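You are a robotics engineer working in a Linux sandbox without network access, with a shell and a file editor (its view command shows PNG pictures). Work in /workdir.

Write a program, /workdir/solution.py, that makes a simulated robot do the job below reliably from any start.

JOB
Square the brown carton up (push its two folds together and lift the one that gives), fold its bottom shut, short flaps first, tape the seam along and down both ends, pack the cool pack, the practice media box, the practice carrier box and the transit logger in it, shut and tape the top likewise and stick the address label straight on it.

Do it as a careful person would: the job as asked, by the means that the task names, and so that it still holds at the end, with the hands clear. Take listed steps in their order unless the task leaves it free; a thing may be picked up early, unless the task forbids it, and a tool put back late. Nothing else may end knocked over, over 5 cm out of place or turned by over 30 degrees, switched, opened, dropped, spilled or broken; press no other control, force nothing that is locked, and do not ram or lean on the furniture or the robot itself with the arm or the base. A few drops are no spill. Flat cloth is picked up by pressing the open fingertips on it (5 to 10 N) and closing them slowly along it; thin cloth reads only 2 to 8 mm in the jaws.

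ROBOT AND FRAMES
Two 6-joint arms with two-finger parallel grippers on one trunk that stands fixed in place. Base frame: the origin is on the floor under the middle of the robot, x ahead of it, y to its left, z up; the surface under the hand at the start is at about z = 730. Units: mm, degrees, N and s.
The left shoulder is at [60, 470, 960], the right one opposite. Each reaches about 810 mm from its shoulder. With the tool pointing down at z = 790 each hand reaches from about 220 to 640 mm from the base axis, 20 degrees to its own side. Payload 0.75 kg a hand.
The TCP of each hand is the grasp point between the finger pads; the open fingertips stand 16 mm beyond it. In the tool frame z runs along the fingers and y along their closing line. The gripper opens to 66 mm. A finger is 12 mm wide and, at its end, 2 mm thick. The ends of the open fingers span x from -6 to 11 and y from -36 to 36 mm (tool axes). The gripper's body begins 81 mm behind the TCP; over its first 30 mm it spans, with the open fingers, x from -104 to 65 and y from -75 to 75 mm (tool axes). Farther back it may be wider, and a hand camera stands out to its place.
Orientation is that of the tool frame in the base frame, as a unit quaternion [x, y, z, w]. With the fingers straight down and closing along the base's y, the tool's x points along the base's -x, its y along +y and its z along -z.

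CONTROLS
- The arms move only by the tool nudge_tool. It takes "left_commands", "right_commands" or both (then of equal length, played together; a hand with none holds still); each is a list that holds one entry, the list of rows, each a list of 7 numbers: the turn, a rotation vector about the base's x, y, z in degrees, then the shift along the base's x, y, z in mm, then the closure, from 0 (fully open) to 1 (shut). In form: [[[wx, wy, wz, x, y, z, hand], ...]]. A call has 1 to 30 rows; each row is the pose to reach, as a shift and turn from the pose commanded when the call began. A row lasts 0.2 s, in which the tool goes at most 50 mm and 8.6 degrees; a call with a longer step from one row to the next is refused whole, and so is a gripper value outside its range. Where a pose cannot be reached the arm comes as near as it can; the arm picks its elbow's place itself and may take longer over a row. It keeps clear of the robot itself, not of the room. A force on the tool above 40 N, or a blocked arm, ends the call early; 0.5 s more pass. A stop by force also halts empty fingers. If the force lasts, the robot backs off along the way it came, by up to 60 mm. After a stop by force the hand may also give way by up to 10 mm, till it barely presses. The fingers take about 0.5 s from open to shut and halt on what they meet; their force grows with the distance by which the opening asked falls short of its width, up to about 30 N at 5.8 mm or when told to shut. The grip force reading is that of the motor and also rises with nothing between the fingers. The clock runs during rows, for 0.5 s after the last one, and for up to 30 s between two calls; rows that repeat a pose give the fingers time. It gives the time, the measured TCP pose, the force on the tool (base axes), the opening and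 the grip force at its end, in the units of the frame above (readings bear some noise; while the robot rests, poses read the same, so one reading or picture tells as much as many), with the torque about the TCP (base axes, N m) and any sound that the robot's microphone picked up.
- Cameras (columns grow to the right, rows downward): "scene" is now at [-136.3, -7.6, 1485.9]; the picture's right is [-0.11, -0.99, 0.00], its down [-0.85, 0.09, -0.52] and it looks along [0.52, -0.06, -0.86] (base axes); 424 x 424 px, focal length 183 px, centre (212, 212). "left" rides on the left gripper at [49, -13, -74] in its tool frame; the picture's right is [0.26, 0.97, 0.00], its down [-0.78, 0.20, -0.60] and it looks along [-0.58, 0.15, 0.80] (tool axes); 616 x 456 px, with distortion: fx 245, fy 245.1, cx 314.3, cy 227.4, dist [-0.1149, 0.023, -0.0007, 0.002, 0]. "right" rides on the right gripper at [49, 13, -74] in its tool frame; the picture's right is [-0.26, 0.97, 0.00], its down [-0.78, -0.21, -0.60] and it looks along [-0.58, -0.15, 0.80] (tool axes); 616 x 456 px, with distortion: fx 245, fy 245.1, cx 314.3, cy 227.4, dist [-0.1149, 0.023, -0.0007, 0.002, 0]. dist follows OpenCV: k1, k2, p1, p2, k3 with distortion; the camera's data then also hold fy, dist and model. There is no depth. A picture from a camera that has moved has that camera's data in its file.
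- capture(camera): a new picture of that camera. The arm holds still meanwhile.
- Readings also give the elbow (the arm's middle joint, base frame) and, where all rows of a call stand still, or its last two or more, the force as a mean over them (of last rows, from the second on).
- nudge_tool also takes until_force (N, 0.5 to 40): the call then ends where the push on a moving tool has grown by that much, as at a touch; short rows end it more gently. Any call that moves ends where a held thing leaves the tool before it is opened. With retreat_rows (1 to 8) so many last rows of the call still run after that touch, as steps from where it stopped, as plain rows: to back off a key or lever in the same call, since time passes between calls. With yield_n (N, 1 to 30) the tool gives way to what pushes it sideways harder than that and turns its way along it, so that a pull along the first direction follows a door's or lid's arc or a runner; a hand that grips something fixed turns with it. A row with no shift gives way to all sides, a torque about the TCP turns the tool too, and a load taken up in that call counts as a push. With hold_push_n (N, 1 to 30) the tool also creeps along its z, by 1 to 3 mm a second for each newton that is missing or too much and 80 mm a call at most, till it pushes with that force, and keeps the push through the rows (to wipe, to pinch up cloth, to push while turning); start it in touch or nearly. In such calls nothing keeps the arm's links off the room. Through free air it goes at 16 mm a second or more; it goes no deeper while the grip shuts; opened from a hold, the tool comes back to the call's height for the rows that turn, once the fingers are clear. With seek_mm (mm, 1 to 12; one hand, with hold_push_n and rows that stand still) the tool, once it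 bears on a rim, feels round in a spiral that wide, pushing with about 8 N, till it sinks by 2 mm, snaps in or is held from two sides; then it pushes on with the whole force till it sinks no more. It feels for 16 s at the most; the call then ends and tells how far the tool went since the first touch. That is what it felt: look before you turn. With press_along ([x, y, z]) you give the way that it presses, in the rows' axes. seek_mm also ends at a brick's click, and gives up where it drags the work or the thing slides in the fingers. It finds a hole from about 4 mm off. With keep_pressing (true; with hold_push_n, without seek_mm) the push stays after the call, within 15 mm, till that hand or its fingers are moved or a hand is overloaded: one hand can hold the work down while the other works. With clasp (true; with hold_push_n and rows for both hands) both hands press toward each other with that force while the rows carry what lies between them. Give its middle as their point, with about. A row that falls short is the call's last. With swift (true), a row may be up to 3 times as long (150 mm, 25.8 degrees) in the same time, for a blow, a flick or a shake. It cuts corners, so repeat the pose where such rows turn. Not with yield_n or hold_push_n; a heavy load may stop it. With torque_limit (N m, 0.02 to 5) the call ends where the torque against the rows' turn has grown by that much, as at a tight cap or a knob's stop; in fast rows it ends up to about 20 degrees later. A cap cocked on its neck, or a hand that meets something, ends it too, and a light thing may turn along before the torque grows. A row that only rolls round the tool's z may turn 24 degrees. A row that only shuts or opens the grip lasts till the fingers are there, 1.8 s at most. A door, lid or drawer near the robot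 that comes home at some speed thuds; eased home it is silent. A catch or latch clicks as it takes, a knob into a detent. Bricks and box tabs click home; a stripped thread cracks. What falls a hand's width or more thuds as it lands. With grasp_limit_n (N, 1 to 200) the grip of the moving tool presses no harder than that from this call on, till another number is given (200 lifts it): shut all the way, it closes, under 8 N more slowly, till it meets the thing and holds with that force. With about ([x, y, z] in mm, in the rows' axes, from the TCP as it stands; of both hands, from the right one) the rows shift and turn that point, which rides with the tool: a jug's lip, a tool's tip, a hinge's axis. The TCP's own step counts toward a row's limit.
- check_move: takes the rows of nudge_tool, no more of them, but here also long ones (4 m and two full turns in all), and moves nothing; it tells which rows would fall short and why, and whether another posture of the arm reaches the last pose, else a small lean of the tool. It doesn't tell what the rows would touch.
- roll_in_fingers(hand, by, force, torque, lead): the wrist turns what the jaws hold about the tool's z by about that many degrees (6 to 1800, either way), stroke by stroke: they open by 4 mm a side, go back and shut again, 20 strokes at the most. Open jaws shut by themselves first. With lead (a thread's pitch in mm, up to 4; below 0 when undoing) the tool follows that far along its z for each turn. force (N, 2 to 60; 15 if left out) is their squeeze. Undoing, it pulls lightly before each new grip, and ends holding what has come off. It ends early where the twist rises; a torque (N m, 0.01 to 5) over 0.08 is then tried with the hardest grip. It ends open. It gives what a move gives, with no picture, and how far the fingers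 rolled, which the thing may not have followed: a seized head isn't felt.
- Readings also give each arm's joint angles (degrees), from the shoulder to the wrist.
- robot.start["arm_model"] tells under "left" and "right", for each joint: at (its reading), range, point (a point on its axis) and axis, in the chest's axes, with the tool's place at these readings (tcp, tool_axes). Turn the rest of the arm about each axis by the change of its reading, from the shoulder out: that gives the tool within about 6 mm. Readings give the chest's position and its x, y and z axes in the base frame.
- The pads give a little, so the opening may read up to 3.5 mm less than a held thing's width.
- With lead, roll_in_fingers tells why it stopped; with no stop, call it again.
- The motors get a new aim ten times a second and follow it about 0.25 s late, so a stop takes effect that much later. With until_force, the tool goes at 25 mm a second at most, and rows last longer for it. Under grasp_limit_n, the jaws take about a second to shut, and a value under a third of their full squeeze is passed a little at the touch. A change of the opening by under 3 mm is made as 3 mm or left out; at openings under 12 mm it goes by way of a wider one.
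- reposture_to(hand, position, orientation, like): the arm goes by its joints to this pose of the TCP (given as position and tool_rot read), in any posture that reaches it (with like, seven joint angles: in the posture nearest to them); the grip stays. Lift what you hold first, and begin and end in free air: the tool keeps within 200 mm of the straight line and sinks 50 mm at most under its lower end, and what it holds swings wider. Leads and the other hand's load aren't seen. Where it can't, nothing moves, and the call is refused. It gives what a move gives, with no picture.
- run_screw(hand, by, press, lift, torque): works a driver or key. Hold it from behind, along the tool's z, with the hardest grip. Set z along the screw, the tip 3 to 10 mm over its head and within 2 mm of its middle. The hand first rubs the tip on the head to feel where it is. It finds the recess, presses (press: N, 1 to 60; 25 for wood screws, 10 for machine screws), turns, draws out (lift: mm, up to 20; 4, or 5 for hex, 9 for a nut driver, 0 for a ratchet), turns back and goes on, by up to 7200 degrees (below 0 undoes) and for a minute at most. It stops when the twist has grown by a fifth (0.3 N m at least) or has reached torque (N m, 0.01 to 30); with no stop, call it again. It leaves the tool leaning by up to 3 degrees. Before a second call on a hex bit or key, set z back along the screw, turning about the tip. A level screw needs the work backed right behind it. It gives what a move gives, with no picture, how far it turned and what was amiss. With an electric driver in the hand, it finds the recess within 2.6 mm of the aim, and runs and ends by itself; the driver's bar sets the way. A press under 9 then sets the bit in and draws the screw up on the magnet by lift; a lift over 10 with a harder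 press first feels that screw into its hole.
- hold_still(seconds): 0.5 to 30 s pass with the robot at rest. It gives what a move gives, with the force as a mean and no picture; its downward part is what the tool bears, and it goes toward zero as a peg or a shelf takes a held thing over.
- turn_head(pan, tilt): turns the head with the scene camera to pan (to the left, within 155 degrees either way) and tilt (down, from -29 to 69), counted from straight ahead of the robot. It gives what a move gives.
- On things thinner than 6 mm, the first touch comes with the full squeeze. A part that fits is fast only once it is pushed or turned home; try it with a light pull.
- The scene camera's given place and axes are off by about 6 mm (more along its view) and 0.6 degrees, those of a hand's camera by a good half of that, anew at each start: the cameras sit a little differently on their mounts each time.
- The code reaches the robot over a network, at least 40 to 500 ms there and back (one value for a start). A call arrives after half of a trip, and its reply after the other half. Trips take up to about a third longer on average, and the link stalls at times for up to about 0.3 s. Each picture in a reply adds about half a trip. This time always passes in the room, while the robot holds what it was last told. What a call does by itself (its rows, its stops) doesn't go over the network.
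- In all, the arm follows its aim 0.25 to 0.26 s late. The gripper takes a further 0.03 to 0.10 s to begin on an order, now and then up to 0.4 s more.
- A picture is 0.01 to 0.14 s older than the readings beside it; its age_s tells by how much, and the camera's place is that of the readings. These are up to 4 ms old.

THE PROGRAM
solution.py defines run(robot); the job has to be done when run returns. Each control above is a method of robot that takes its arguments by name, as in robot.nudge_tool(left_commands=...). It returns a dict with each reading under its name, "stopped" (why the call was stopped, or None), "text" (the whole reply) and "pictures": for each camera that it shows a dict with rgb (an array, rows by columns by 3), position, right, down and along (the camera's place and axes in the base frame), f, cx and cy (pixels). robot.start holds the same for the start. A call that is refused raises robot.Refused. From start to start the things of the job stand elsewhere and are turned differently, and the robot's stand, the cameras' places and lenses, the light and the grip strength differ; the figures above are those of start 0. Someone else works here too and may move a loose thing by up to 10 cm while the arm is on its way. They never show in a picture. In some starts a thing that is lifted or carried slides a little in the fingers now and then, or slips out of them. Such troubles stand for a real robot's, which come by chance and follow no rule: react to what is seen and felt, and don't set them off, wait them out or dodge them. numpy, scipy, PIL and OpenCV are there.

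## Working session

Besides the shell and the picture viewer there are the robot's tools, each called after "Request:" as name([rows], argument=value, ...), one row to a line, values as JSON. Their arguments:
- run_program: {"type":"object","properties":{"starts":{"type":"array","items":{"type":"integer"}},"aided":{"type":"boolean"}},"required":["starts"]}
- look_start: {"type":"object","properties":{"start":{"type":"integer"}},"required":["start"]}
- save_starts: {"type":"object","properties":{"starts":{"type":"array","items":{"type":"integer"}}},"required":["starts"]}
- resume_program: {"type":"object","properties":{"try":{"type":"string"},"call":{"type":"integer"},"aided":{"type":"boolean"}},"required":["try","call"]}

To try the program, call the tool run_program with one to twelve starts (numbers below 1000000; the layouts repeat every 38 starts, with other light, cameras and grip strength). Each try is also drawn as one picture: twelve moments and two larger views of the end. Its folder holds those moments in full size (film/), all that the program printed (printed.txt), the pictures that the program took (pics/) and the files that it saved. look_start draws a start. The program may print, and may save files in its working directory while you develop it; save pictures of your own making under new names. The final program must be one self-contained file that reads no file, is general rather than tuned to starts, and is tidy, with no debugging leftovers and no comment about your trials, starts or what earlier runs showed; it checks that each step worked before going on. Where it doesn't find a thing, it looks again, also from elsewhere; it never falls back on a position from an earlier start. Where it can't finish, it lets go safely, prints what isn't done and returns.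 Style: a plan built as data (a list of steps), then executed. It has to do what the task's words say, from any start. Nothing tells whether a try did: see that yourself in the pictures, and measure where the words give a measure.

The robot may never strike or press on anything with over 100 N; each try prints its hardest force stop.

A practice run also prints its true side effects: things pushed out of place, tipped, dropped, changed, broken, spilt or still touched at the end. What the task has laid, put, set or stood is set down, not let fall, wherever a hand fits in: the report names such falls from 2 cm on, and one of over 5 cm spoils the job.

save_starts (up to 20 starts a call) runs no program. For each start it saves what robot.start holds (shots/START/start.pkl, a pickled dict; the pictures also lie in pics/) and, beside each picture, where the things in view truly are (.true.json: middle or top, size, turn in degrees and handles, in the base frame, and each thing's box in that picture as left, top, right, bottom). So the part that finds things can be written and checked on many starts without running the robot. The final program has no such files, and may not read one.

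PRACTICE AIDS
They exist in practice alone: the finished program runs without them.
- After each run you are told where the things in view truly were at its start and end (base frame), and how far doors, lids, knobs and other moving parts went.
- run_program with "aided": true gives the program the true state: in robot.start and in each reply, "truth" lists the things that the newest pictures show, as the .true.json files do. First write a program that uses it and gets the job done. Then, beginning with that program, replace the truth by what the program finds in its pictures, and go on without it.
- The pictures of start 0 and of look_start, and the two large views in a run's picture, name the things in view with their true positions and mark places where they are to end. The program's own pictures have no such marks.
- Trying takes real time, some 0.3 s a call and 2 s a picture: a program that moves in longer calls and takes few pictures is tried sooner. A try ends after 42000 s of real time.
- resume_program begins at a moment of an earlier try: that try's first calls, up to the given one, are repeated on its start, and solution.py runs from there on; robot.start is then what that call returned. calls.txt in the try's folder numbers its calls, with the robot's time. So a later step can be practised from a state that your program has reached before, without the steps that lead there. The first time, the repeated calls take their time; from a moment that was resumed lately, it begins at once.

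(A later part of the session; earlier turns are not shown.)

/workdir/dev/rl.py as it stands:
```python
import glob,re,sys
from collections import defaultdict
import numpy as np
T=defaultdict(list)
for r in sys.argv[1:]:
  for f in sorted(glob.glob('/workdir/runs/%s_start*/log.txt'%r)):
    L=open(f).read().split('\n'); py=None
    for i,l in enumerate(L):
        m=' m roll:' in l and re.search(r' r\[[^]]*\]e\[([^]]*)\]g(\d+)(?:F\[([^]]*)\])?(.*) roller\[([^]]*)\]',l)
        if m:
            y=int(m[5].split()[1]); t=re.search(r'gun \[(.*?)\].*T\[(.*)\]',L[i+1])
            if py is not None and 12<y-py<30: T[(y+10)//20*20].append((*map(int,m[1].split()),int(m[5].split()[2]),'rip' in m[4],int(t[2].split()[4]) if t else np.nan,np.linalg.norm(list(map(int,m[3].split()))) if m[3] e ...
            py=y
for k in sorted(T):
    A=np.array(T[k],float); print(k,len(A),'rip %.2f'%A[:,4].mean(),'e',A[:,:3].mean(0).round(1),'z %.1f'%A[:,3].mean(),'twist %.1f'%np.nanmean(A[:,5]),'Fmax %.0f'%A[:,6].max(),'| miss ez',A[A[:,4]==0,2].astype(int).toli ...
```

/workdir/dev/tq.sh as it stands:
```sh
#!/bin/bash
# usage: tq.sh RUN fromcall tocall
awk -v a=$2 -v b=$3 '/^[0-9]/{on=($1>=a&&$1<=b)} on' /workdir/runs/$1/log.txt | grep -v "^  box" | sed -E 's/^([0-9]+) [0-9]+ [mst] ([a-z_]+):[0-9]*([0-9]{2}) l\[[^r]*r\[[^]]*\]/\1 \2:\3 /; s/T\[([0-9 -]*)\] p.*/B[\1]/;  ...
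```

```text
truly, at the start (base frame, mm): brown carton middle [466.0, -104.0, 732.0], turned -77.0 degrees; cool pack middle [318.0, 231.0, 742.0], turned -24.0 degrees; brown carton inside top [422.0, -114.0, 808.0], turned -77.0 degrees; practice media box middle [299.0, 386.0, 749.0], turned -38.0 degrees; practice carrier box middle [470.0, 138.0, 743.0], turned -60.0 degrees; transit logger middle [577.0, 158.0, 739.0], turned -137.0 degrees; address label middle [409.0, -614.0, 806.0], turned -103.0 degrees; brown carton front bottom flap middle [379.0, -124.0, 732.0], turned to 0.0 degrees (shut 90.0, open 0.0); brown carton left bottom flap middle [375.0, -89.0, 738.0], turned to 0.0 degrees (shut 90.0, open 0.0); brown carton back bottom flap middle [413.0, -270.0, 741.0], turned to 0.0 degrees (shut 90.0, open 0.0); brown carton left wall middle [458.0, -70.0, 738.0], turned to 2.0 degrees (shut 90.0, open 0.0); brown carton back wall middle [500.0, -250.0, 741.0], turned to 178.0 degrees (shut 90.0, open 0.0); brown carton left top flap middle [541.0, -51.0, 738.0], turned to 0.0 degrees (shut 90.0, open 0.0); brown carton front top flap middle [552.0, -84.0, 732.0], turned to 0.0 degrees (shut 90.0, open 0.0); brown carton back top flap middle [586.0, -230.0, 741.0], turned to 0.0 degrees (shut 90.0, open 0.0); blue tape gun middle [446.0, -441.0, 759.0], turned -7.0 degrees
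truly, at the end (base frame, mm): brown carton middle [478.0, -94.0, 782.0], turned -70.0 degrees; address label middle [399.0, -128.0, 835.0], turned 19.0 degrees; blue tape gun middle [451.0, -444.0, 759.0], turned -7.0 degrees; label feeder middle [434.0, -620.0, 767.0], turned -103.0 degrees; brown carton right top flap middle [430.0, -192.0, 829.0], turned to 90.0 degrees (shut 90.0, open 0.0); brown carton right wall middle [444.0, -227.0, 782.0], turned to 88.2 degrees (shut 90.0, open 0.0); brown carton back top flap middle [371.0, -137.0, 833.0], turned to 90.3 degrees (shut 90.0, open 0.0); brown carton back wall middle [335.0, -150.0, 782.0], turned to 91.8 degrees (shut 90.0, open 0.0); brown carton front top flap middle [442.0, -107.0, 833.0], turned to 90.3 degrees (shut 90.0, open 0.0); brown carton left wall middle [369.0, -17.0, 782.0], turned to 88.2 degrees (shut 90.0, open 0.0); brown carton left top flap middle [383.0, -52.0, 829.0], turned to 90.0 degrees (shut 90.0, open 0.0)
truly, parts that move: brown carton front bottom flap turns from 90 (shut) to 0 (open) degrees: 0 at the start, 0 to 90.3 on the way, 90 at the end; brown carton left bottom flap turns from 90 (shut) to 0 (open) degrees: 0 at the start, 0 to 108.7 on the way, 89.7 at the end; brown carton back bottom flap turns from 90 (shut) to 0 (open) degrees: 0 at the start, 0 to 90.3 on the way, 90 at the end; brown carton left wall turns from 90 (shut) to 0 (open) degrees: 2 at the start, 2 to 135 on the way, 88.2 at the end; brown carton back wall turns from 90 (shut) to 0 (open) degrees: 178 at the start, 45 to 178 on the way, 91.8 at the end; brown carton left top flap turns from 90 (shut) to 0 (open) degrees: 0 at the start, -1.1 to 109.3 on the way, 90 at the end; brown carton front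 top flap turns from 90 (shut) to 0 (open) degrees: 0 at the start, -42.3 to 90.3 on the way, 90.3 at the end; brown carton back top flap turns from 90 (shut) to 0 (open) degrees: 0 at the start, -30.4 to 90.3 on the way, 90.3 at the end
pack the cool pack: stopped in row 5 (left hand): the held thing left the tool

start 156: the program ran to its end; ended at 1256 s after 803 calls; force stops 0; side effects: none; picture: runs/114_start156/film.png
truly, at the start (base frame, mm): brown carton middle [361.0, -67.0, 732.0], turned -65.0 degrees; cool pack middle [531.0, 209.0, 742.0], turned 166.0 degrees; brown carton inside top [320.0, -85.0, 808.0], turned -65.0 degrees; practice media box middle [310.0, 238.0, 749.0], turned -97.0 degrees; practice carrier box middle [313.0, 119.0, 743.0], turned -5.0 degrees; transit logger middle [442.0, 319.0, 739.0], turned 2.0 degrees; address label middle [398.0, -625.0, 806.0], turned -56.0 degrees; brown carton back bottom flap middle [343.0, -240.0, 741.0], turned to 0.0 degrees (shut 90.0, open 0.0); brown carton front bottom flap middle [280.0, -104.0, 732.0], turned to 0.0 degrees (shut 90.0, open 0.0); brown carton left bottom flap middle [269.0, -70.0, 738.0], turned to 0.0 degrees (shut 90.0, open 0.0); brown carton left wall middle [346.0, -35.0, 738.0], turned to 2.0 degrees (shut 90.0, open 0.0); brown carton back wall middle [423.0, -203.0, 741.0], turned to 178.0 degrees (shut 90.0, open 0.0); brown carton left top flap middle [423.0, 1.0, 738.0], turned to 0.0 degrees (shut 90.0, open 0.0); brown carton front top flap middle [442.0, -30.0, 732.0], turned to 0.0 degrees (shut 90.0, open 0.0); brown carton back top flap middle [504.0, -166.0, 741.0], turned to 0.0 degrees (shut 90.0, open 0.0); blue tape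 gun middle [455.0, -434.0, 759.0], turned 0.0 degrees
truly, at the end (base frame, mm): brown carton middle [472.0, -77.0, 782.0], turned -68.0 degrees; address label middle [392.0, -119.0, 835.0], turned 21.0 degrees; blue tape gun middle [458.0, -437.0, 759.0], turned -2.0 degrees; label feeder middle [420.0, -610.0, 767.0], turned -56.0 degrees; brown carton right top flap middle [428.0, -177.0, 829.0], turned to 90.0 degrees (shut 90.0, open 0.0); brown carton right wall middle [443.0, -212.0, 782.0], turned to 88.0 degrees (shut 90.0, open 0.0); brown carton back top flap middle [367.0, -125.0, 833.0], turned to 90.3 degrees (shut 90.0, open 0.0); brown carton back wall middle [331.0, -139.0, 782.0], turned to 92.0 degrees (shut 90.0, open 0.0); brown carton front top flap middle [436.0, -91.0, 833.0], turned to 90.3 degrees (shut 90.0, open 0.0); brown carton left wall middle [360.0, -4.0, 782.0], turned to 88.0 degrees (shut 90.0, open 0.0); brown carton left top flap middle [375.0, -39.0, 829.0], turned to 90.0 degrees (shut 90.0, open 0.0)
truly, parts that move: brown carton back bottom flap turns from 90 (shut) to 0 (open) degrees: 0 at the start, 0 to 90.3 on the way, 90 at the end; brown carton front bottom flap turns from 90 (shut) to 0 (open) degrees: 0 at the start, 0 to 90.3 on the way, 90 at the end; brown carton left bottom flap turns from 90 (shut) to 0 (open) degrees: 0 at the start, 0 to 109.1 on the way, 89.7 at the end; brown carton left wall turns from 90 (shut) to 0 (open) degrees: 2 at the start, 2 to 135 on the way, 88 at the end; brown carton back wall turns from 90 (shut) to 0 (open) degrees: 178 at the start, 45 to 178 on the way, 92 at the end; brown carton left top flap turns from 90 (shut) to 0 (open) degrees: 0 at the start, -0.8 to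 112.7 on the way, 90 at the end; brown carton front top flap turns from 90 (shut) to 0 (open) degrees: 0 at the start, -43.7 to 90.3 on the way, 90.3 at the end; brown carton back top flap turns from 90 (shut) to 0 (open) degrees: 0 at the start, -29.8 to 90.3 on the way, 90.3 at the end
open the flat carton: neither fold gave
open the flat carton: the carton has stayed flat

start 157: the program ran to its end; ended at 1082 s after 766 calls; force stops 0; side effects: none; picture: runs/114_start157/film.png
truly, at the start (base frame, mm): brown carton middle [395.0, 20.0, 732.0], turned -128.0 degrees; cool pack middle [336.0, 263.0, 742.0], turned 77.0 degrees; brown carton inside top [360.0, 47.0, 808.0], turned -128.0 degrees; practice media box middle [299.0, 378.0, 749.0], turned -179.0 degrees; practice carrier box middle [446.0, 400.0, 743.0], turned 143.0 degrees; transit logger middle [549.0, 200.0, 739.0], turned 53.0 degrees; address label middle [340.0, -515.0, 806.0], turned -71.0 degrees; brown carton back bottom flap middle [233.0, -45.0, 741.0], turned to 0.0 degrees (shut 90.0, open 0.0); brown carton back wall middle [304.0, -99.0, 741.0], turned to 178.0 degrees (shut 90.0, open 0.0); brown carton back top flap middle [374.0, -153.0, 741.0], turned to 0.0 degrees (shut 90.0, open 0.0); brown carton front bottom flap middle [325.0, 74.0, 732.0], turned to 0.0 degrees (shut 90.0, open 0.0); brown carton left bottom flap middle [349.0, 99.0, 738.0], turned to 0.0 degrees (shut 90.0, open 0.0); brown carton left wall middle [417.0, 47.0, 738.0], turned to 2.0 degrees (shut 90.0, open 0.0); brown carton front top flap middle [466.0, -35.0, 732.0], turned to 0.0 degrees (shut 90.0, open 0.0); brown carton left top flap middle [484.0, -4.0, 738.0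], turned to 0.0 degrees (shut 90.0, open 0.0); blue tape gun middle [441.0, -334.0, 759.0], turned 3.0 degrees
truly, at the end (base frame, mm): brown carton middle [472.0, -87.0, 782.0], turned -70.0 degrees; address label middle [392.0, -117.0, 835.0], turned 13.0 degrees; label feeder middle [365.0, -506.0, 767.0], turned -71.0 degrees; blue tape gun middle [446.0, -336.0, 759.0], turned 2.0 degrees; brown carton right top flap middle [424.0, -185.0, 829.0], turned to 90.0 degrees (shut 90.0, open 0.0); brown carton right wall middle [438.0, -221.0, 782.0], turned to 87.5 degrees (shut 90.0, open 0.0); brown carton back top flap middle [365.0, -131.0, 833.0], turned to 90.3 degrees (shut 90.0, open 0.0); brown carton back wall middle [329.0, -144.0, 782.0], turned to 92.5 degrees (shut 90.0, open 0.0); brown carton front top flap middle [436.0, -99.0, 833.0], turned to 90.3 degrees (shut 90.0, open 0.0); brown carton left wall middle [363.0, -10.0, 782.0], turned to 87.5 degrees (shut 90.0, open 0.0); brown carton left top flap middle [377.0, -45.0, 829.0], turned to 90.0 degrees (shut 90.0, open 0.0)
truly, parts that move: brown carton back bottom flap turns from 90 (shut) to 0 (open) degrees: 0 at the start, 0 to 90.3 on the way, 90 at the end; brown carton back wall turns from 90 (shut) to 0 (open) degrees: 178 at the start, 45 to 178 on the way, 92.5 at the end; brown carton back top flap turns from 90 (shut) to 0 (open) degrees: 0 at the start, -30.6 to 90.3 on the way, 90.3 at the end; brown carton front bottom flap turns from 90 (shut) to 0 (open) degrees: 0 at the start, 0 to 90.3 on the way, 90 at the end; brown carton left bottom flap turns from 90 (shut) to 0 (open) degrees: 0 at the start, 0 to 108.5 on the way, 89.7 at the end; brown carton left wall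 turns from 90 (shut) to 0 (open) degrees: 2 at the start, 2 to 135 on the way, 87.5 at the end; brown carton front top flap turns from 90 (shut) to 0 (open) degrees: 0 at the start, -37.6 to 90.3 on the way, 90.3 at the end; brown carton left top flap turns from 90 (shut) to 0 (open) degrees: 0 at the start, 0 to 109.2 on the way, 90 at the end
open the flat carton: the carton has stayed flat

start 160: the program ran to its end; ended at 1070 s after 720 calls; force stops 0; side effects: none; picture: runs/114_start160/film.png
truly, at the start (base frame, mm): cool pack middle [427.0, 391.0, 742.0], turned 11.0 degrees; brown carton inside top [247.0, 26.0, 808.0], turned -81.0 degrees; practice media box middle [261.0, 434.0, 749.0], turned 133.0 degrees; practice carrier box middle [345.0, 239.0, 743.0], turned 42.0 degrees; transit logger middle [484.0, 134.0, 739.0], turned -47.0 degrees; address label middle [268.0, -507.0, 806.0], turned -110.0 degrees; brown carton back wall middle [315.0, -115.0, 741.0], turned to 178.0 degrees (shut 90.0, open 0.0); brown carton back bottom flap middle [228.0, -129.0, 741.0], turned to 0.0 degrees (shut 90.0, open 0.0); brown carton back top flap middle [403.0, -101.0, 741.0], turned to 0.0 degrees (shut 90.0, open 0.0); brown carton front bottom flap middle [204.0, 18.0, 732.0], turned to 0.0 degrees (shut 90.0, open 0.0); brown carton left wall middle [286.0, 67.0, 738.0], turned to 2.0 degrees (shut 90.0, open 0.0); brown carton left bottom flap middle [202.0, 54.0, 738.0], turned to 0.0 degrees (shut 90.0, open 0.0); brown carton front top flap middle [379.0, 47.0, 732.0], turned to 0.0 degrees (shut 90.0, open 0.0); brown carton left top flap middle [369.0, 81.0, 738.0], turned to 0.0 degrees (shut 90.0, open 0.0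); blue tape gun middle [436.0, -337.0, 759.0], turned 1.0 degrees
truly, at the end (base frame, mm): brown carton middle [475.0, -90.0, 782.0], turned -71.0 degrees; address label middle [392.0, -119.0, 835.0], turned 18.0 degrees; label feeder middle [292.0, -516.0, 767.0], turned -110.0 degrees; blue tape gun middle [442.0, -336.0, 759.0], turned 0.0 degrees; brown carton right top flap middle [426.0, -185.0, 829.0], turned to 90.0 degrees (shut 90.0, open 0.0); brown carton right wall middle [438.0, -221.0, 782.0], turned to 89.7 degrees (shut 90.0, open 0.0); brown carton back top flap middle [366.0, -128.0, 833.0], turned to 90.3 degrees (shut 90.0, open 0.0); brown carton back wall middle [330.0, -140.0, 782.0], turned to 90.3 degrees (shut 90.0, open 0.0); brown carton front top flap middle [439.0, -103.0, 833.0], turned to 90.3 degrees (shut 90.0, open 0.0); brown carton left wall middle [367.0, -9.0, 782.0], turned to 89.7 degrees (shut 90.0, open 0.0); brown carton left top flap middle [379.0, -45.0, 829.0], turned to 90.0 degrees (shut 90.0, open 0.0)
truly, parts that move: brown carton back wall turns from 90 (shut) to 0 (open) degrees: 178 at the start, 45 to 178 on the way, 90.3 at the end; brown carton back bottom flap turns from 90 (shut) to 0 (open) degrees: 0 at the start, 0 to 90.3 on the way, 90 at the end; brown carton back top flap turns from 90 (shut) to 0 (open) degrees: 0 at the start, -32.1 to 90.3 on the way, 90.3 at the end; brown carton front bottom flap turns from 90 (shut) to 0 (open) degrees: 0 at the start, 0 to 90.3 on the way, 90 at the end; brown carton left wall turns from 90 (shut) to 0 (open) degrees: 2 at the start, 2 to 135 on the way, 89.7 at the end; brown carton left bottom flap turns from 90 (shut) to 0 (open) degrees: 0 at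 the start, 0 to 108.3 on the way, 89.7 at the end; brown carton front top flap turns from 90 (shut) to 0 (open) degrees: 0 at the start, -42.6 to 90.3 on the way, 90.3 at the end; brown carton left top flap turns from 90 (shut) to 0 (open) degrees: 0 at the start, 0 to 112.4 on the way, 90 at the end
open the flat carton: the carton has stayed flat

start 162: the program ran to its end; ended at 1114 s after 720 calls; force stops 0; side effects: none; picture: runs/114_start162/film.png
truly, at the start (base frame, mm): brown carton middle [414.0, -32.0, 732.0], turned -112.0 degrees; cool pack middle [311.0, 220.0, 742.0], turned 93.0 degrees; brown carton inside top [373.0, -15.0, 808.0], turned -112.0 degrees; practice media box middle [305.0, 429.0, 749.0], turned -127.0 degrees; practice carrier box middle [411.0, 191.0, 743.0], turned -45.0 degrees; transit logger middle [585.0, 273.0, 739.0], turned -162.0 degrees; address label middle [311.0, -577.0, 806.0], turned -87.0 degrees; brown carton back wall middle [358.0, -171.0, 741.0], turned to 178.0 degrees (shut 90.0, open 0.0); brown carton back bottom flap middle [275.0, -137.0, 741.0], turned to 0.0 degrees (shut 90.0, open 0.0); brown carton back top flap middle [440.0, -204.0, 741.0], turned to 0.0 degrees (shut 90.0, open 0.0); brown carton front bottom flap middle [332.0, 2.0, 732.0], turned to 0.0 degrees (shut 90.0, open 0.0); brown carton left bottom flap middle [348.0, 33.0, 738.0], turned to 0.0 degrees (shut 90.0, open 0.0); brown carton left wall middle [427.0, 1.0, 738.0], turned to 2.0 degrees (shut 90.0, open 0.0); brown carton front top flap middle [496.0, -65.0, 732.0], turned to 0.0 degrees (shut 90.0, open 0.0); brown carton left top flap middle [506.0, -31.0, 738.0], turned to 0.0 degrees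 (shut 90.0, open 0.0); blue tape gun middle [450.0, -370.0, 759.0], turned 2.0 degrees
truly, at the end (base frame, mm): brown carton middle [474.0, -89.0, 782.0], turned -70.0 degrees; address label middle [388.0, -119.0, 835.0], turned 19.0 degrees; label feeder middle [336.0, -576.0, 767.0], turned -87.0 degrees; blue tape gun middle [453.0, -371.0, 759.0], turned 1.0 degrees; brown carton right top flap middle [427.0, -187.0, 829.0], turned to 90.0 degrees (shut 90.0, open 0.0); brown carton right wall middle [441.0, -223.0, 782.0], turned to 87.7 degrees (shut 90.0, open 0.0); brown carton back top flap middle [368.0, -134.0, 833.0], turned to 90.3 degrees (shut 90.0, open 0.0); brown carton back wall middle [332.0, -147.0, 782.0], turned to 92.3 degrees (shut 90.0, open 0.0); brown carton front top flap middle [439.0, -102.0, 833.0], turned to 90.3 degrees (shut 90.0, open 0.0); brown carton left wall middle [365.0, -13.0, 782.0], turned to 87.7 degrees (shut 90.0, open 0.0); brown carton left top flap middle [379.0, -48.0, 829.0], turned to 90.0 degrees (shut 90.0, open 0.0)
truly, parts that move: brown carton back wall turns from 90 (shut) to 0 (open) degrees: 178 at the start, 45 to 178 on the way, 92.3 at the end; brown carton back bottom flap turns from 90 (shut) to 0 (open) degrees: 0 at the start, 0 to 90.3 on the way, 90 at the end; brown carton back top flap turns from 90 (shut) to 0 (open) degrees: 0 at the start, -29.8 to 90.3 on the way, 90.3 at the end; brown carton front bottom flap turns from 90 (shut) to 0 (open) degrees: 0 at the start, 0 to 90.3 on the way, 90 at the end; brown carton left bottom flap turns from 90 (shut) to 0 (open) degrees: 0 at the start, 0 to 108.3 on the way, 89.7 at the end; brown carton left wall turns from 90 (shut) to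 0 (open) degrees: 2 at the start, 2 to 135 on the way, 87.7 at the end; brown carton front top flap turns from 90 (shut) to 0 (open) degrees: 0 at the start, -42.9 to 90.3 on the way, 90.3 at the end; brown carton left top flap turns from 90 (shut) to 0 (open) degrees: 0 at the start, 0 to 113.9 on the way, 90 at the end

start 170: the program ran to its end; ended at 1074 s after 691 calls; force stops 0; side effects: none; picture: runs/114_start170/film.png
truly, at the start (base frame, mm): brown carton middle [442.0, 77.0, 732.0], turned -99.0 degrees; cool pack middle [413.0, 399.0, 742.0], turned -87.0 degrees; brown carton inside top [398.0, 84.0, 808.0], turned -99.0 degrees; practice media box middle [492.0, 517.0, 749.0], turned -47.0 degrees; practice carrier box middle [490.0, 285.0, 743.0], turned 168.0 degrees; transit logger middle [301.0, 316.0, 739.0], turned -87.0 degrees; address label middle [411.0, -482.0, 806.0], turned -98.0 degrees; brown carton back bottom flap middle [332.0, -57.0, 741.0], turned to 0.0 degrees (shut 90.0, open 0.0); brown carton back wall middle [419.0, -71.0, 741.0], turned to 178.0 degrees (shut 90.0, open 0.0); brown carton front bottom flap middle [355.0, 91.0, 732.0], turned to 0.0 degrees (shut 90.0, open 0.0); brown carton left bottom flap middle [364.0, 125.0, 738.0], turned to 0.0 degrees (shut 90.0, open 0.0); brown carton left wall middle [448.0, 112.0, 738.0], turned to 2.0 degrees (shut 90.0, open 0.0); brown carton back top flap middle [507.0, -84.0, 741.0], turned to 0.0 degrees (shut 90.0, open 0.0); brown carton front top flap middle [530.0, 64.0, 732.0], turned to 0.0 degrees (shut 90.0, open 0.0); brown carton left top flap middle [532.0, 99.0, 738.0], turned to 0.0 degrees (shut 90.0, open 0.0); blue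 tape gun middle [453.0, -319.0, 759.0], turned -6.0 degrees
truly, at the end (base frame, mm): brown carton middle [478.0, -90.0, 782.0], turned -71.0 degrees; address label middle [399.0, -118.0, 835.0], turned 18.0 degrees; label feeder middle [436.0, -486.0, 767.0], turned -97.0 degrees; blue tape gun middle [455.0, -322.0, 759.0], turned -6.0 degrees; brown carton right top flap middle [430.0, -186.0, 829.0], turned to 89.9 degrees (shut 90.0, open 0.0); brown carton right wall middle [442.0, -222.0, 782.0], turned to 89.3 degrees (shut 90.0, open 0.0); brown carton back top flap middle [370.0, -129.0, 833.0], turned to 90.2 degrees (shut 90.0, open 0.0); brown carton back wall middle [334.0, -142.0, 782.0], turned to 90.7 degrees (shut 90.0, open 0.0); brown carton front top flap middle [442.0, -102.0, 833.0], turned to 90.2 degrees (shut 90.0, open 0.0); brown carton left wall middle [369.0, -10.0, 782.0], turned to 89.3 degrees (shut 90.0, open 0.0); brown carton left top flap middle [382.0, -46.0, 829.0], turned to 89.9 degrees (shut 90.0, open 0.0)
truly, parts that move: brown carton back bottom flap turns from 90 (shut) to 0 (open) degrees: 0 at the start, -0.2 to 90.3 on the way, 90 at the end; brown carton back wall turns from 90 (shut) to 0 (open) degrees: 178 at the start, 45 to 178 on the way, 90.7 at the end; brown carton front bottom flap turns from 90 (shut) to 0 (open) degrees: 0 at the start, 0 to 90.3 on the way, 90 at the end; brown carton left bottom flap turns from 90 (shut) to 0 (open) degrees: 0 at the start, 0 to 108.3 on the way, 89.7 at the end; brown carton left wall turns from 90 (shut) to 0 (open) degrees: 2 at the start, 2 to 135 on the way, 89.3 at the end; brown carton back top flap turns from 90 (shut) to 0 (open) degrees: 0 at the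 start, -31.5 to 90.3 on the way, 90.2 at the end; brown carton front top flap turns from 90 (shut) to 0 (open) degrees: 0 at the start, -40.8 to 90.3 on the way, 90.2 at the end; brown carton left top flap turns from 90 (shut) to 0 (open) degrees: 0 at the start, 0 to 109.2 on the way, 89.9 at the end
```

```bash
cd /workdir && grep -n "!!\|^== 17\|^== 7" runs/114_start119/log.txt | cut -c1-100; awk '/^== 17/{f=1} f' runs/114_start119/log.txt | grep -B8 "!!" | grep " m \(roll\|up_the\|down_the\)" | cut -c1-30;  grep -B8 "!! no tape" runs/114_start153/log.txt | grep " m \(roll\|up_the\|down_the\)" | cut -c1-30; python3 dev/rl.py 114 2>/dev/null| cut -c1-150
```

```text
137:== 7 tape the bottom call 192 clock 265 05:48:45
403:== 17 tape the top call 511 clock 742 05:59:48
455:!! no tape comes off the gun
576:!! no tape comes off the gun
727:!! no tape comes off the gun
882:!! no tape comes off the gun
1035:!! no tape comes off the gun
570 837 m up_the_end:1692 l[-1
571 839 m up_the_end:1694 l[-1
572 840 m up_the_end:1695 l[-1
573 843 m up_the_end:1697 l[-1
703 1040 m roll:1713 l[60 91 1
705 1042 m roll:1713 l[60 91 1
707 1044 m roll:1713 l[60 91 1
877 1321 m down_the_end:1740 l
879 1323 m down_the_end:1740 l
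881 1326 m down_the_end:1748 l
1049 1598 m down_the_end:1740 
1051 1600 m down_the_end:1740 
1053 1603 m down_the_end:1748 
1222 1877 m down_the_end:1740 
1224 1878 m down_the_end:1740 
1226 1881 m down_the_end:1748 
283 535 m up_the_end:1692 l[0 
285 538 m up_the_end:1694 l[0 
286 540 m up_the_end:1695 l[0 
287 543 m up_the_end:1697 l[0 
705 1363 m up_the_end:1692 l[0
708 1368 m up_the_end:1694 l[0
709 1369 m up_the_end:1695 l[0
710 1373 m up_the_end:1697 l[0
779 1530 m up_the_end:1692 l[4
780 1532 m up_the_end:1694 l[4
781 1534 m up_the_end:1695 l[4
782 1538 m up_the_end:1697 l[4
850 1694 m up_the_end:1692 l[-
852 1698 m up_the_end:1694 l[-
853 1699 m up_the_end:1695 l[-
854 1703 m up_the_end:1697 l[-
926 1863 m up_the_end:1692 l[0
929 1868 m up_the_end:1694 l[0
930 1870 m up_the_end:1695 l[0
931 1873 m up_the_end:1697 l[0
-80 27 rip 0.67 e [ 1.2 -1.  -1.6] z 13.6 twist -1.1 Fmax 20 | miss ez [-2, -2, -2, -1, -1, -1, -1, -3, -2]
-60 26 rip 0.77 e [ 1.2 -0.8 -0.6] z 13.5 twist -1.0 Fmax 20 | miss ez [-1, -1, -1, -1, 0, 0]
-40 18 rip 0.72 e [ 1.4 -0.7 -0.1] z 11.9 twist -1.1 Fmax 20 | miss ez [0, 0, 0, 0, 0]
-20 33 rip 0.94 e [ 1.2 -0.4 -0.1] z 11.9 twist -0.3 Fmax 20 | miss ez [-2, 0]
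0 35 rip 0.91 e [ 1.1  0.1 -0. ] z 11.5 twist -0.2 Fmax 20 | miss ez [0, 0, 0]
20 31 rip 0.97 e [ 0.9  0.3 -0.1] z 11.5 twist -0.1 Fmax 20 | miss ez [0]
40 28 rip 0.96 e [ 0.9 -0.2 -0.3] z 11.4 twist -0.0 Fmax 20 | miss ez [0]
60 27 rip 1.00 e [ 0.9  0.  -0.7] z 11.1 twist 0.1 Fmax 20 | miss ez []
80 28 rip 0.82 e [ 0.6  0.1 -1.9] z 11.4 twist 0.8 Fmax 20 | miss ez [-3, -2, -4, -3, -3]
100 34 rip 0.85 e [-0.   2.3 -3.8] z 11.2 twist -0.5 Fmax 20 | miss ez [-8, -1, -7, 0, -3]
120 2 rip 0.00 e [ -6.    5.5 -26.5] z -24.0 twist nan Fmax 20 | miss ez [-24, -29]
```

```bash
cd /workdir && dev/tq.sh 114_start153 262 292 150;  dev/tq.sh 114_start153 684 712 150; dev/tq.sh 114_start119 550 575 150
```

```text
262 take_gun:03 e[-1 -3 -2]g38 
263 ease:34 e[0 0 0]g38 
264 take_gun:05 e[0 0 0]g20  gun(-0.5 1. ) T[7 0 14 0 1]
267 take_gun:15 e[1 -3 2]g19 roller[-219 -234 -66] 
269 take_gun:16 e[0 -1 3]g19 roller[-13 -315 320] 
271 tape_seam:37 e[2 0 3]g19 roller[3 -151 73]  gun( 2.9 -5.7) T[12 0 13 16 1]
274 up_the_end:92 e[2 0 4]g19 roller[4 -140 -46] 
275 up_the_end:93 e[0 -2 0]g19 roller[1 -143 -50] 
276 up_the_end:94 e[-2 5 -1]g19 roller[-3 -114 -50] 
277 up_the_end:95 e[-2 15 -2]g19 roller[-5 -102 -50] 
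278 up_the_end:97 e[-5 19 -3]g19 roller[-9 -98 -7] 
279 up_the_end:92 e[-2 -1 0]g19 roller[-6 -141 -50] 
279 up_the_end:93 e[-2 -1 0]g19 roller[-6 -141 -50] 
280 up_the_end:94 e[-2 6 -2]g19 roller[-7 -114 -51] 
281 up_the_end:95 e[-4 17 -4]g19 roller[-12 -100 -52] 
282 up_the_end:97 e[-4 18 -2]g19 roller[-12 -98 -5] 
283 up_the_end:92 e[-1 -2 3]g19 roller[3 -143 -47] 
284 up_the_end:93 e[0 1 0]g19 roller[4 -142 -51] 
285 up_the_end:94 e[-1 8 -5]g19 roller[2 -113 -54] 
286 up_the_end:95 e[-1 18 -6]g19 roller[-1 -101 -54] 
287 up_the_end:97 e[-2 21 -7]g19 roller[-3 -98 -10] 
288 withdraw:55 e[0 0 -2]g19 roller[4 -100 -13] 
289 withdraw:56 e[1 -1 -5]g19 roller[3 -99 29] 
289 withdraw:57 e[1 -1 -5]g19 roller[3 -99 29] 
!! no tape comes off the gun
290 let_go:34 e[2 0 -5]g19 roller[4 -100 24] 
291 let_go:35 e[1 0 -3]g19 roller[-22 -98 36] 
292 let_go:36 e[1 1 -2]g19 roller[-31 -121 37] 


684 take_gun:05 e[0 0 0]g20  gun( 0.2 -0.5) T[5 0 14 0 0]
687 take_gun:15 e[2 0 2]g20 roller[-230 -238 8] 
689 take_gun:16 e[-1 -3 2]g19 roller[-22 -320 399] 
691 tape_seam:37 e[1 -1 4]g19 roller[3 -151 73]  gun(-1.2 1.5) T[3 0 12 1 0]
694 up_the_end:92 e[1 2 4]g19 roller[3 -137 -46] 
695 up_the_end:93 e[0 1 0]g19 roller[2 -140 -50] 
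696 up_the_end:94 e[0 0 1]g19 roller[1 -127 -49] 
697 up_the_end:95 e[-1 9 1]g20 roller[-1 -119 -50] 
698 up_the_end:97 e[-3 16 -2]g22 rip roller[-5 -103 -7] 
699 up_the_end:92 e[1 -3 1]g20 snap roller[-2 -144 -49] 
701 up_the_end:93 e[0 0 -1]g20 roller[-5 -141 -51] 
702 up_the_end:94 e[-1 4 3]g20 roller[-3 -123 -48] 
703 up_the_end:95 e[-3 13 1]g20 roller[-6 -115 -49] 
704 up_the_end:97 e[-3 21 0]g22 rip roller[-9 -101 -5] 
705 up_the_end:92 e[1 3 2]g20 snap roller[6 -138 -48] 
707 up_the_end:93 e[-1 -2 -2]g20 roller[3 -144 -51] 
708 up_the_end:94 e[-1 2 3]g20 roller[4 -121 -47] 
709 up_the_end:95 e[-1 9 2]g20 roller[2 -116 -48] 
710 up_the_end:97 e[-2 18 2]g21 roller[1 -102 -3] 
711 withdraw:55 e[0 0 0]g19 roller[3 -136 -3] 
712 withdraw:56 e[-1 -3 0]g19 roller[2 -138 34] 
712 withdraw:57 e[-1 -3 0]g19 roller[2 -138 34] 
!! no tape comes off the gun


550 ease:34 e[0 -1 0]g37 
551 take_gun:05 e[0 -1 0]g20  gun(0.2 0. ) T[9 2 14 0 -1]
554 take_gun:15 e[1 1 3]g20 roller[-219 -206 9] 
556 take_gun:16 e[-2 0 4]g20 roller[-22 -309 400] 
558 tape_seam:37 e[2 0 5]g19 roller[4 -149 75]  gun(1.3 1.8) T[7 -2 12 3 0]
561 up_the_end:92 e[1 -1 5]g19 roller[3 -140 -45] 
562 up_the_end:93 e[1 1 0]g19 roller[2 -141 -50] 
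563 up_the_end:94 e[0 0 -1]g20 roller[0 -128 -51] 
564 up_the_end:95 e[-1 9 -1]g20 roller[-1 -121 -51] 
565 up_the_end:97 e[-2 19 -2]g22 rip roller[-4 -102 -7] 
566 up_the_end:92 e[0 0 0]g20 snap roller[-3 -142 -50] 
566 up_the_end:93 e[0 0 0]g20 roller[-3 -142 -50] 
567 up_the_end:94 e[0 3 -1]g20 roller[-4 -124 -51] 
568 up_the_end:95 e[-1 10 0]g20 roller[-4 -118 -51] 
569 up_the_end:97 e[-2 18 -3]g22 roller[-8 -103 -8] 
570 up_the_end:92 e[1 -1 0]g20 roller[6 -142 -50] 
570 up_the_end:93 e[1 -1 0]g20 roller[6 -142 -50] 
571 up_the_end:94 e[0 3 0]g20 roller[4 -124 -50] 
572 up_the_end:95 e[0 10 1]g20 roller[4 -117 -49] 
573 up_the_end:97 e[-2 18 -2]g22 roller[0 -103 -7] 
574 withdraw:55 e[2 0 -1]g20 roller[6 -137 -8] 
575 withdraw:56 e[0 -1 -3]g20 roller[4 -137 31] 
575 withdraw:57 e[0 -1 -3]g20 roller[4 -137 31] 
!! no tape comes off the gun
```

```bash
cd /workdir && cat dev/ue.py; python3 dev/ue.py 114 | cut -c1-200
```

```text
import glob,re,sys
for f in sorted(glob.glob('/workdir/runs/%s_start*/log.txt'%sys.argv[1])):
    L=open(f).read().split('\n'); out=None; step=''
    for i,l in enumerate(L):
        if l.startswith('=='): step=l.split()[1]
        if ' m up_the_end' in l:
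            if out is None: out=[f.split('/')[3][9:]+'/'+step+' '+re.sub(r'\s+',' ',L[i-1].split(']')[0][7:])+' T'+L[i-1].split('T')[-1]]
            if ' s up_the_end' in L[i+1]: continue
            m=re.search(r'r\[[^]]*\]e(\[[^]]*\])g(\d+)(F\[[^]]*\])?(b\[[^]]*\])? (.*) roller(\[.*\])',l)
            out.append(f'{m[6]}g{m[2]}'+m[5].replace('rip','R').replace('snap','S').replace(', ',''))
        elif out and 'up_the_end' not in l: print(*out); out=None
119/7 7.2 2.2 T[10 -2 13 10 1] [-2 -129 -52]g19 [-4 -119 -53]g20 [-7 -100 -8]g22RR
119/17 1.3 1.8 T[7 -2 12 3 0] [0 -128 -51]g20 [-1 -121 -51]g20 [-4 -102 -7]g22R [-4 -124 -51]g20 [-4 -118 -51]g20 [-8 -103 -8]g22 [4 -124 -50]g20 [4 -117 -49]g20 [0 -103 -7]g22
119/17 2. 1.6 T[9 -2 12 4 0] [-1 -128 -50]g19 [-3 -119 -50]g20 [-5 -103 -6]g21RR
119/17 -9.8 2.6 T[9 -1 18 -7 1] [0 -131 -52]g19 [-2 -122 -52]g20R [0 -108 -4]g20R
119/17 -1.2 1.8 T[9 -2 13 1 0] [1 -131 -49]g19 [0 -120 -49]g20R [-3 -112 -6]g21R
119/17 2.7 2.  T[11 -1 12 5 0] [0 -129 -51]g20 [-1 -120 -50]g20 [-6 -103 -5]g22RR
152/7 4.8 0.5 T[5 1 11 7 -1] [-3 -128 -52]g20 [-5 -121 -53]g20 [-7 -108 -7]g21RR
152/17 2.9 0.  T[6 -1 11 4 0] [-1 -126 -51]g20 [-1 -120 -50]g20R [-4 -117 -7]g20RR
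153/7  2.9 -5.7 T[12 0 13 16 1] [-3 -114 -50]g19 [-5 -102 -50]g19 [-9 -98 -7]g19 [-7 -114 -51]g19 [-12 -100 -52]g19 [-12 -98 -5]g19 [2 -113 -54]g19 [-1 -101 -54]g19 [-3 -98 -10]g19
153/7 6.5 0.7 T[4 1 11 9 -1] [-2 -128 -51]g20 [-4 -119 -52]g20 [-8 -103 -8]g22RR
153/17 -1.2 1.5 T[3 0 12 1 0] [1 -127 -49]g19 [-1 -119 -50]g20 [-5 -103 -7]g22R [-3 -123 -48]g20 [-6 -115 -49]g20 [-9 -101 -5]g22R [4 -121 -47]g20 [2 -116 -48]g20 [1 -102 -3]g21
153/17 -1.9 1.5 T[6 0 12 0 0] [-3 -127 -51]g20 [-3 -119 -50]g20R [-6 -107 -6]g21 [-6 -123 -49]g20 [-6 -118 -49]g20 [-9 -101 -6]g22R [2 -121 -50]g20 [1 -115 -50]g20 [-3 -101 -5]g22
153/17 -0.9 1.6 T[8 0 12 2 0] [-1 -128 -51]g19 [-3 -118 -50]g20 [-5 -101 -6]g22R [-5 -125 -51]g20 [-5 -118 -50]g20 [-9 -102 -7]g22R [3 -123 -49]g20 [2 -116 -48]g20 [-3 -101 -5]g22
153/17 -9.9 1.7 T[10 0 16 -7 0] [-2 -127 -53]g19 [-2 -121 -52]g19 [-5 -105 -6]g21R [-4 -127 -52]g19 [-4 -118 -50]g19 [-8 -104 -8]g21 [6 -126 -44]g19 [6 -117 -44]g19 [2 -101 2]g21
153/17 -3.3 1.8 T[4 0 12 -2 0] [1 -128 -51]g20 [-1 -120 -51]g20 [-2 -103 -6]g22RR
154/7 6.6 0.4 T[3 3 12 8 -1] [-2 -128 -52]g20 [-4 -120 -54]g20R [-6 -114 -9]g20RR
154/17 5.1 0.6 T[3 3 12 7 -1] [0 -127 -48]g20 [-1 -121 -49]g20R [-2 -116 -4]g20RR
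156/7 4.8 0.3 T[4 1 9 5 0] [2 -128 -50]g20 [-1 -121 -53]g20 [-3 -108 -6]g21RR
156/17 4.1 0.4 T[3 1 10 5 -1] [0 -128 -51]g20 [-1 -119 -51]g20R [-3 -114 -6]g20RR
157/7 5.8 0.9 T[5 -1 12 8 0] [-2 -128 -53]g20 [-4 -121 -54]g20 [-8 -106 -10]g21RR
157/17 5.4 0.4 T[7 -1 12 8 0] [0 -128 -50]g20 [-1 -121 -50]g20 [-5 -109 -6]g21RR
160/7 3.8 0.7 T[9 0 9 5 0] [-2 -126 -52]g20 [-3 -121 -52]g20 [-6 -109 -9]g21RR
160/17 4.3 0.3 T[3 0 8 4 0] [0 -127 -51]g20 [0 -122 -50]g20R [-2 -119 -8]g20RR
162/7 2.3 0.9 T[10 2 9 4 -1] [0 -130 -50]g20 [-1 -121 -50]g20 [-4 -108 -6]g21RR
162/17 5.7 0.8 T[10 1 10 8 -1] [2 -129 -50]g20 [0 -121 -50]g20R [-1 -115 -5]g20SRR
167/7 6. 0.8 T[8 0 12 8 -1] [-2 -129 -53]g19 [-4 -120 -53]g20 [-6 -107 -10]g21RR
167/17 3.9 0.8 T[7 1 12 7 0] [1 -127 -51]g19 [0 -122 -50]g20R [-4 -115 -8]g20SRSRR
168/7 5.6 1.6 T[5 3 10 8 0] [-1 -130 -51]g19 [-3 -121 -52]g20R [-6 -112 -10]g21RR
168/17 0.9 1.8 T[4 2 10 3 0] [-1 -129 -50]g19 [-3 -121 -51]g20R [-5 -111 -6]g20RR
169/7 5.3 1.4 T[6 3 8 7 0] [-2 -128 -51]g19 [-5 -120 -53]g20 [-7 -99 -7]g22RR
169/17 2.1 1.5 T[5 3 9 4 0] [2 -129 -47]g19 [2 -120 -46]g20R [2 -108 4]g21RR
170/7 5.6 0.4 T[7 1 10 7 0] [-1 -128 -51]g20 [-2 -120 -51]g20 [-7 -107 -7]g21RR
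170/17 3.8 1.  T[11 1 10 6 0] [1 -128 -51]g20 [1 -121 -51]g20R [-2 -118 -6]g20SRR
```

```bash
cd /workdir; sed -n 244,252p src/e_see.py
```

```text
CARRIER_BOX = Item("practice carrier box", 100, 40, 26, "pale orange", "orange")
LOGGER = Item("transit logger", 68, 40, 18, "yellow")
ITEMS = COOL_PACK, MEDIA_BOX, CARRIER_BOX, LOGGER
GUN_HUB = 126, 26.5, 55
GUN = Thing("tape gun", [Part("shiny blue", 1, disc(*GUN_HUB, 36)), Part("blue", 1, cuboid(-59, 64, -9, 9, 16, 43))],
            [((-62, -11, 0), (70, 11, 45)), ((70, -28, 0), (178, 80, 58)), ((178, -56, 0), (244, 25, 56))],
            (-720, -100), range(-56, 57, 8))
LABEL = Thing("address label",
              [Part("blue", 2, rectangle(41, 57, -38, 38, 76), due=0.7), Part("print", 0.5, rectangle(-48, -30, -24, 24, 76), due=0.7),
```

```bash
cd /workdir && cat tmp/x1.py; ls runs | grep "^11[012]_"; ls runs/114_start153/film | head -20
```

```text
def up_the_end(self, attempt):
    global HEADINGS
    def head(hd):
        global HEADINGS
        HEADINGS=(-114,-100, -25, 60, 88, 108, 119), (hd,3, -5, -15, -24, -32, -38)
    for hd,kind in ((-5,'ramp'),(-5,'zig'),(-5,'plain'),(3,'zig'),(3,'ramp'),(-5,'fast')):
        head(hd)
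        log('heading',hd,kind)
        self.rig.move(self.at(-WALL - 16, -48), speed=12, turn=3)
        self.rig.settle(self.arm, within=3, tries=2)
        if kind=='plain':
            self.rig.move(self.at(2 - WALL, -48, force=(8, 0)), speed=3)
            self.lay(self.at(2 - WALL, -8, force=(8, 0)), speed=4)
        else:
            self.rig.move(self.at(2 - WALL, -48, force=(3, 0)), speed=3)
        if kind=='ramp': self.lay(self.at(2 - WALL, -48, force=(7, 0)),self.at(2 - WALL, -8, force=(12, 0)), speed=4)
        if kind=='fast': self.lay(self.at(2 - WALL, -48, force=(7, 0)),self.at(2 - WALL, -8, force=(12, 0)), speed=12)
        if kind=='zig':
            for z in (-48,-34,-20):
                self.lay(*(self.at(2 - WALL, z+dz, force=(f, 0)) for dz,f in ((0,9),(1,9.5),(5,3),(7,3),(7,9),(8,9.5),(12,3),(14,3))), speed=12)
        head(-12)
        self.rig.move(self.at(-WALL - 16, -8), self.at(-WALL - 100, 20), speed=12, turn=3)
    raise SystemExit
HeldGun.up_the_end=up_the_end
_run=run
def run(robot):
    try: _run(robot)
    except SystemExit: pass
def recover(job): raise SystemExit
110_start119
111_start119
112_start119
00_0s.png
01_750s.png
02_1077s.png
03_1294s.png
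04_1465s.png
05_1629s.png
06_1788s.png
07_1925s.png
08_1962s.png
09_2188s.png
10_2252s.png
11_2337s.png
```

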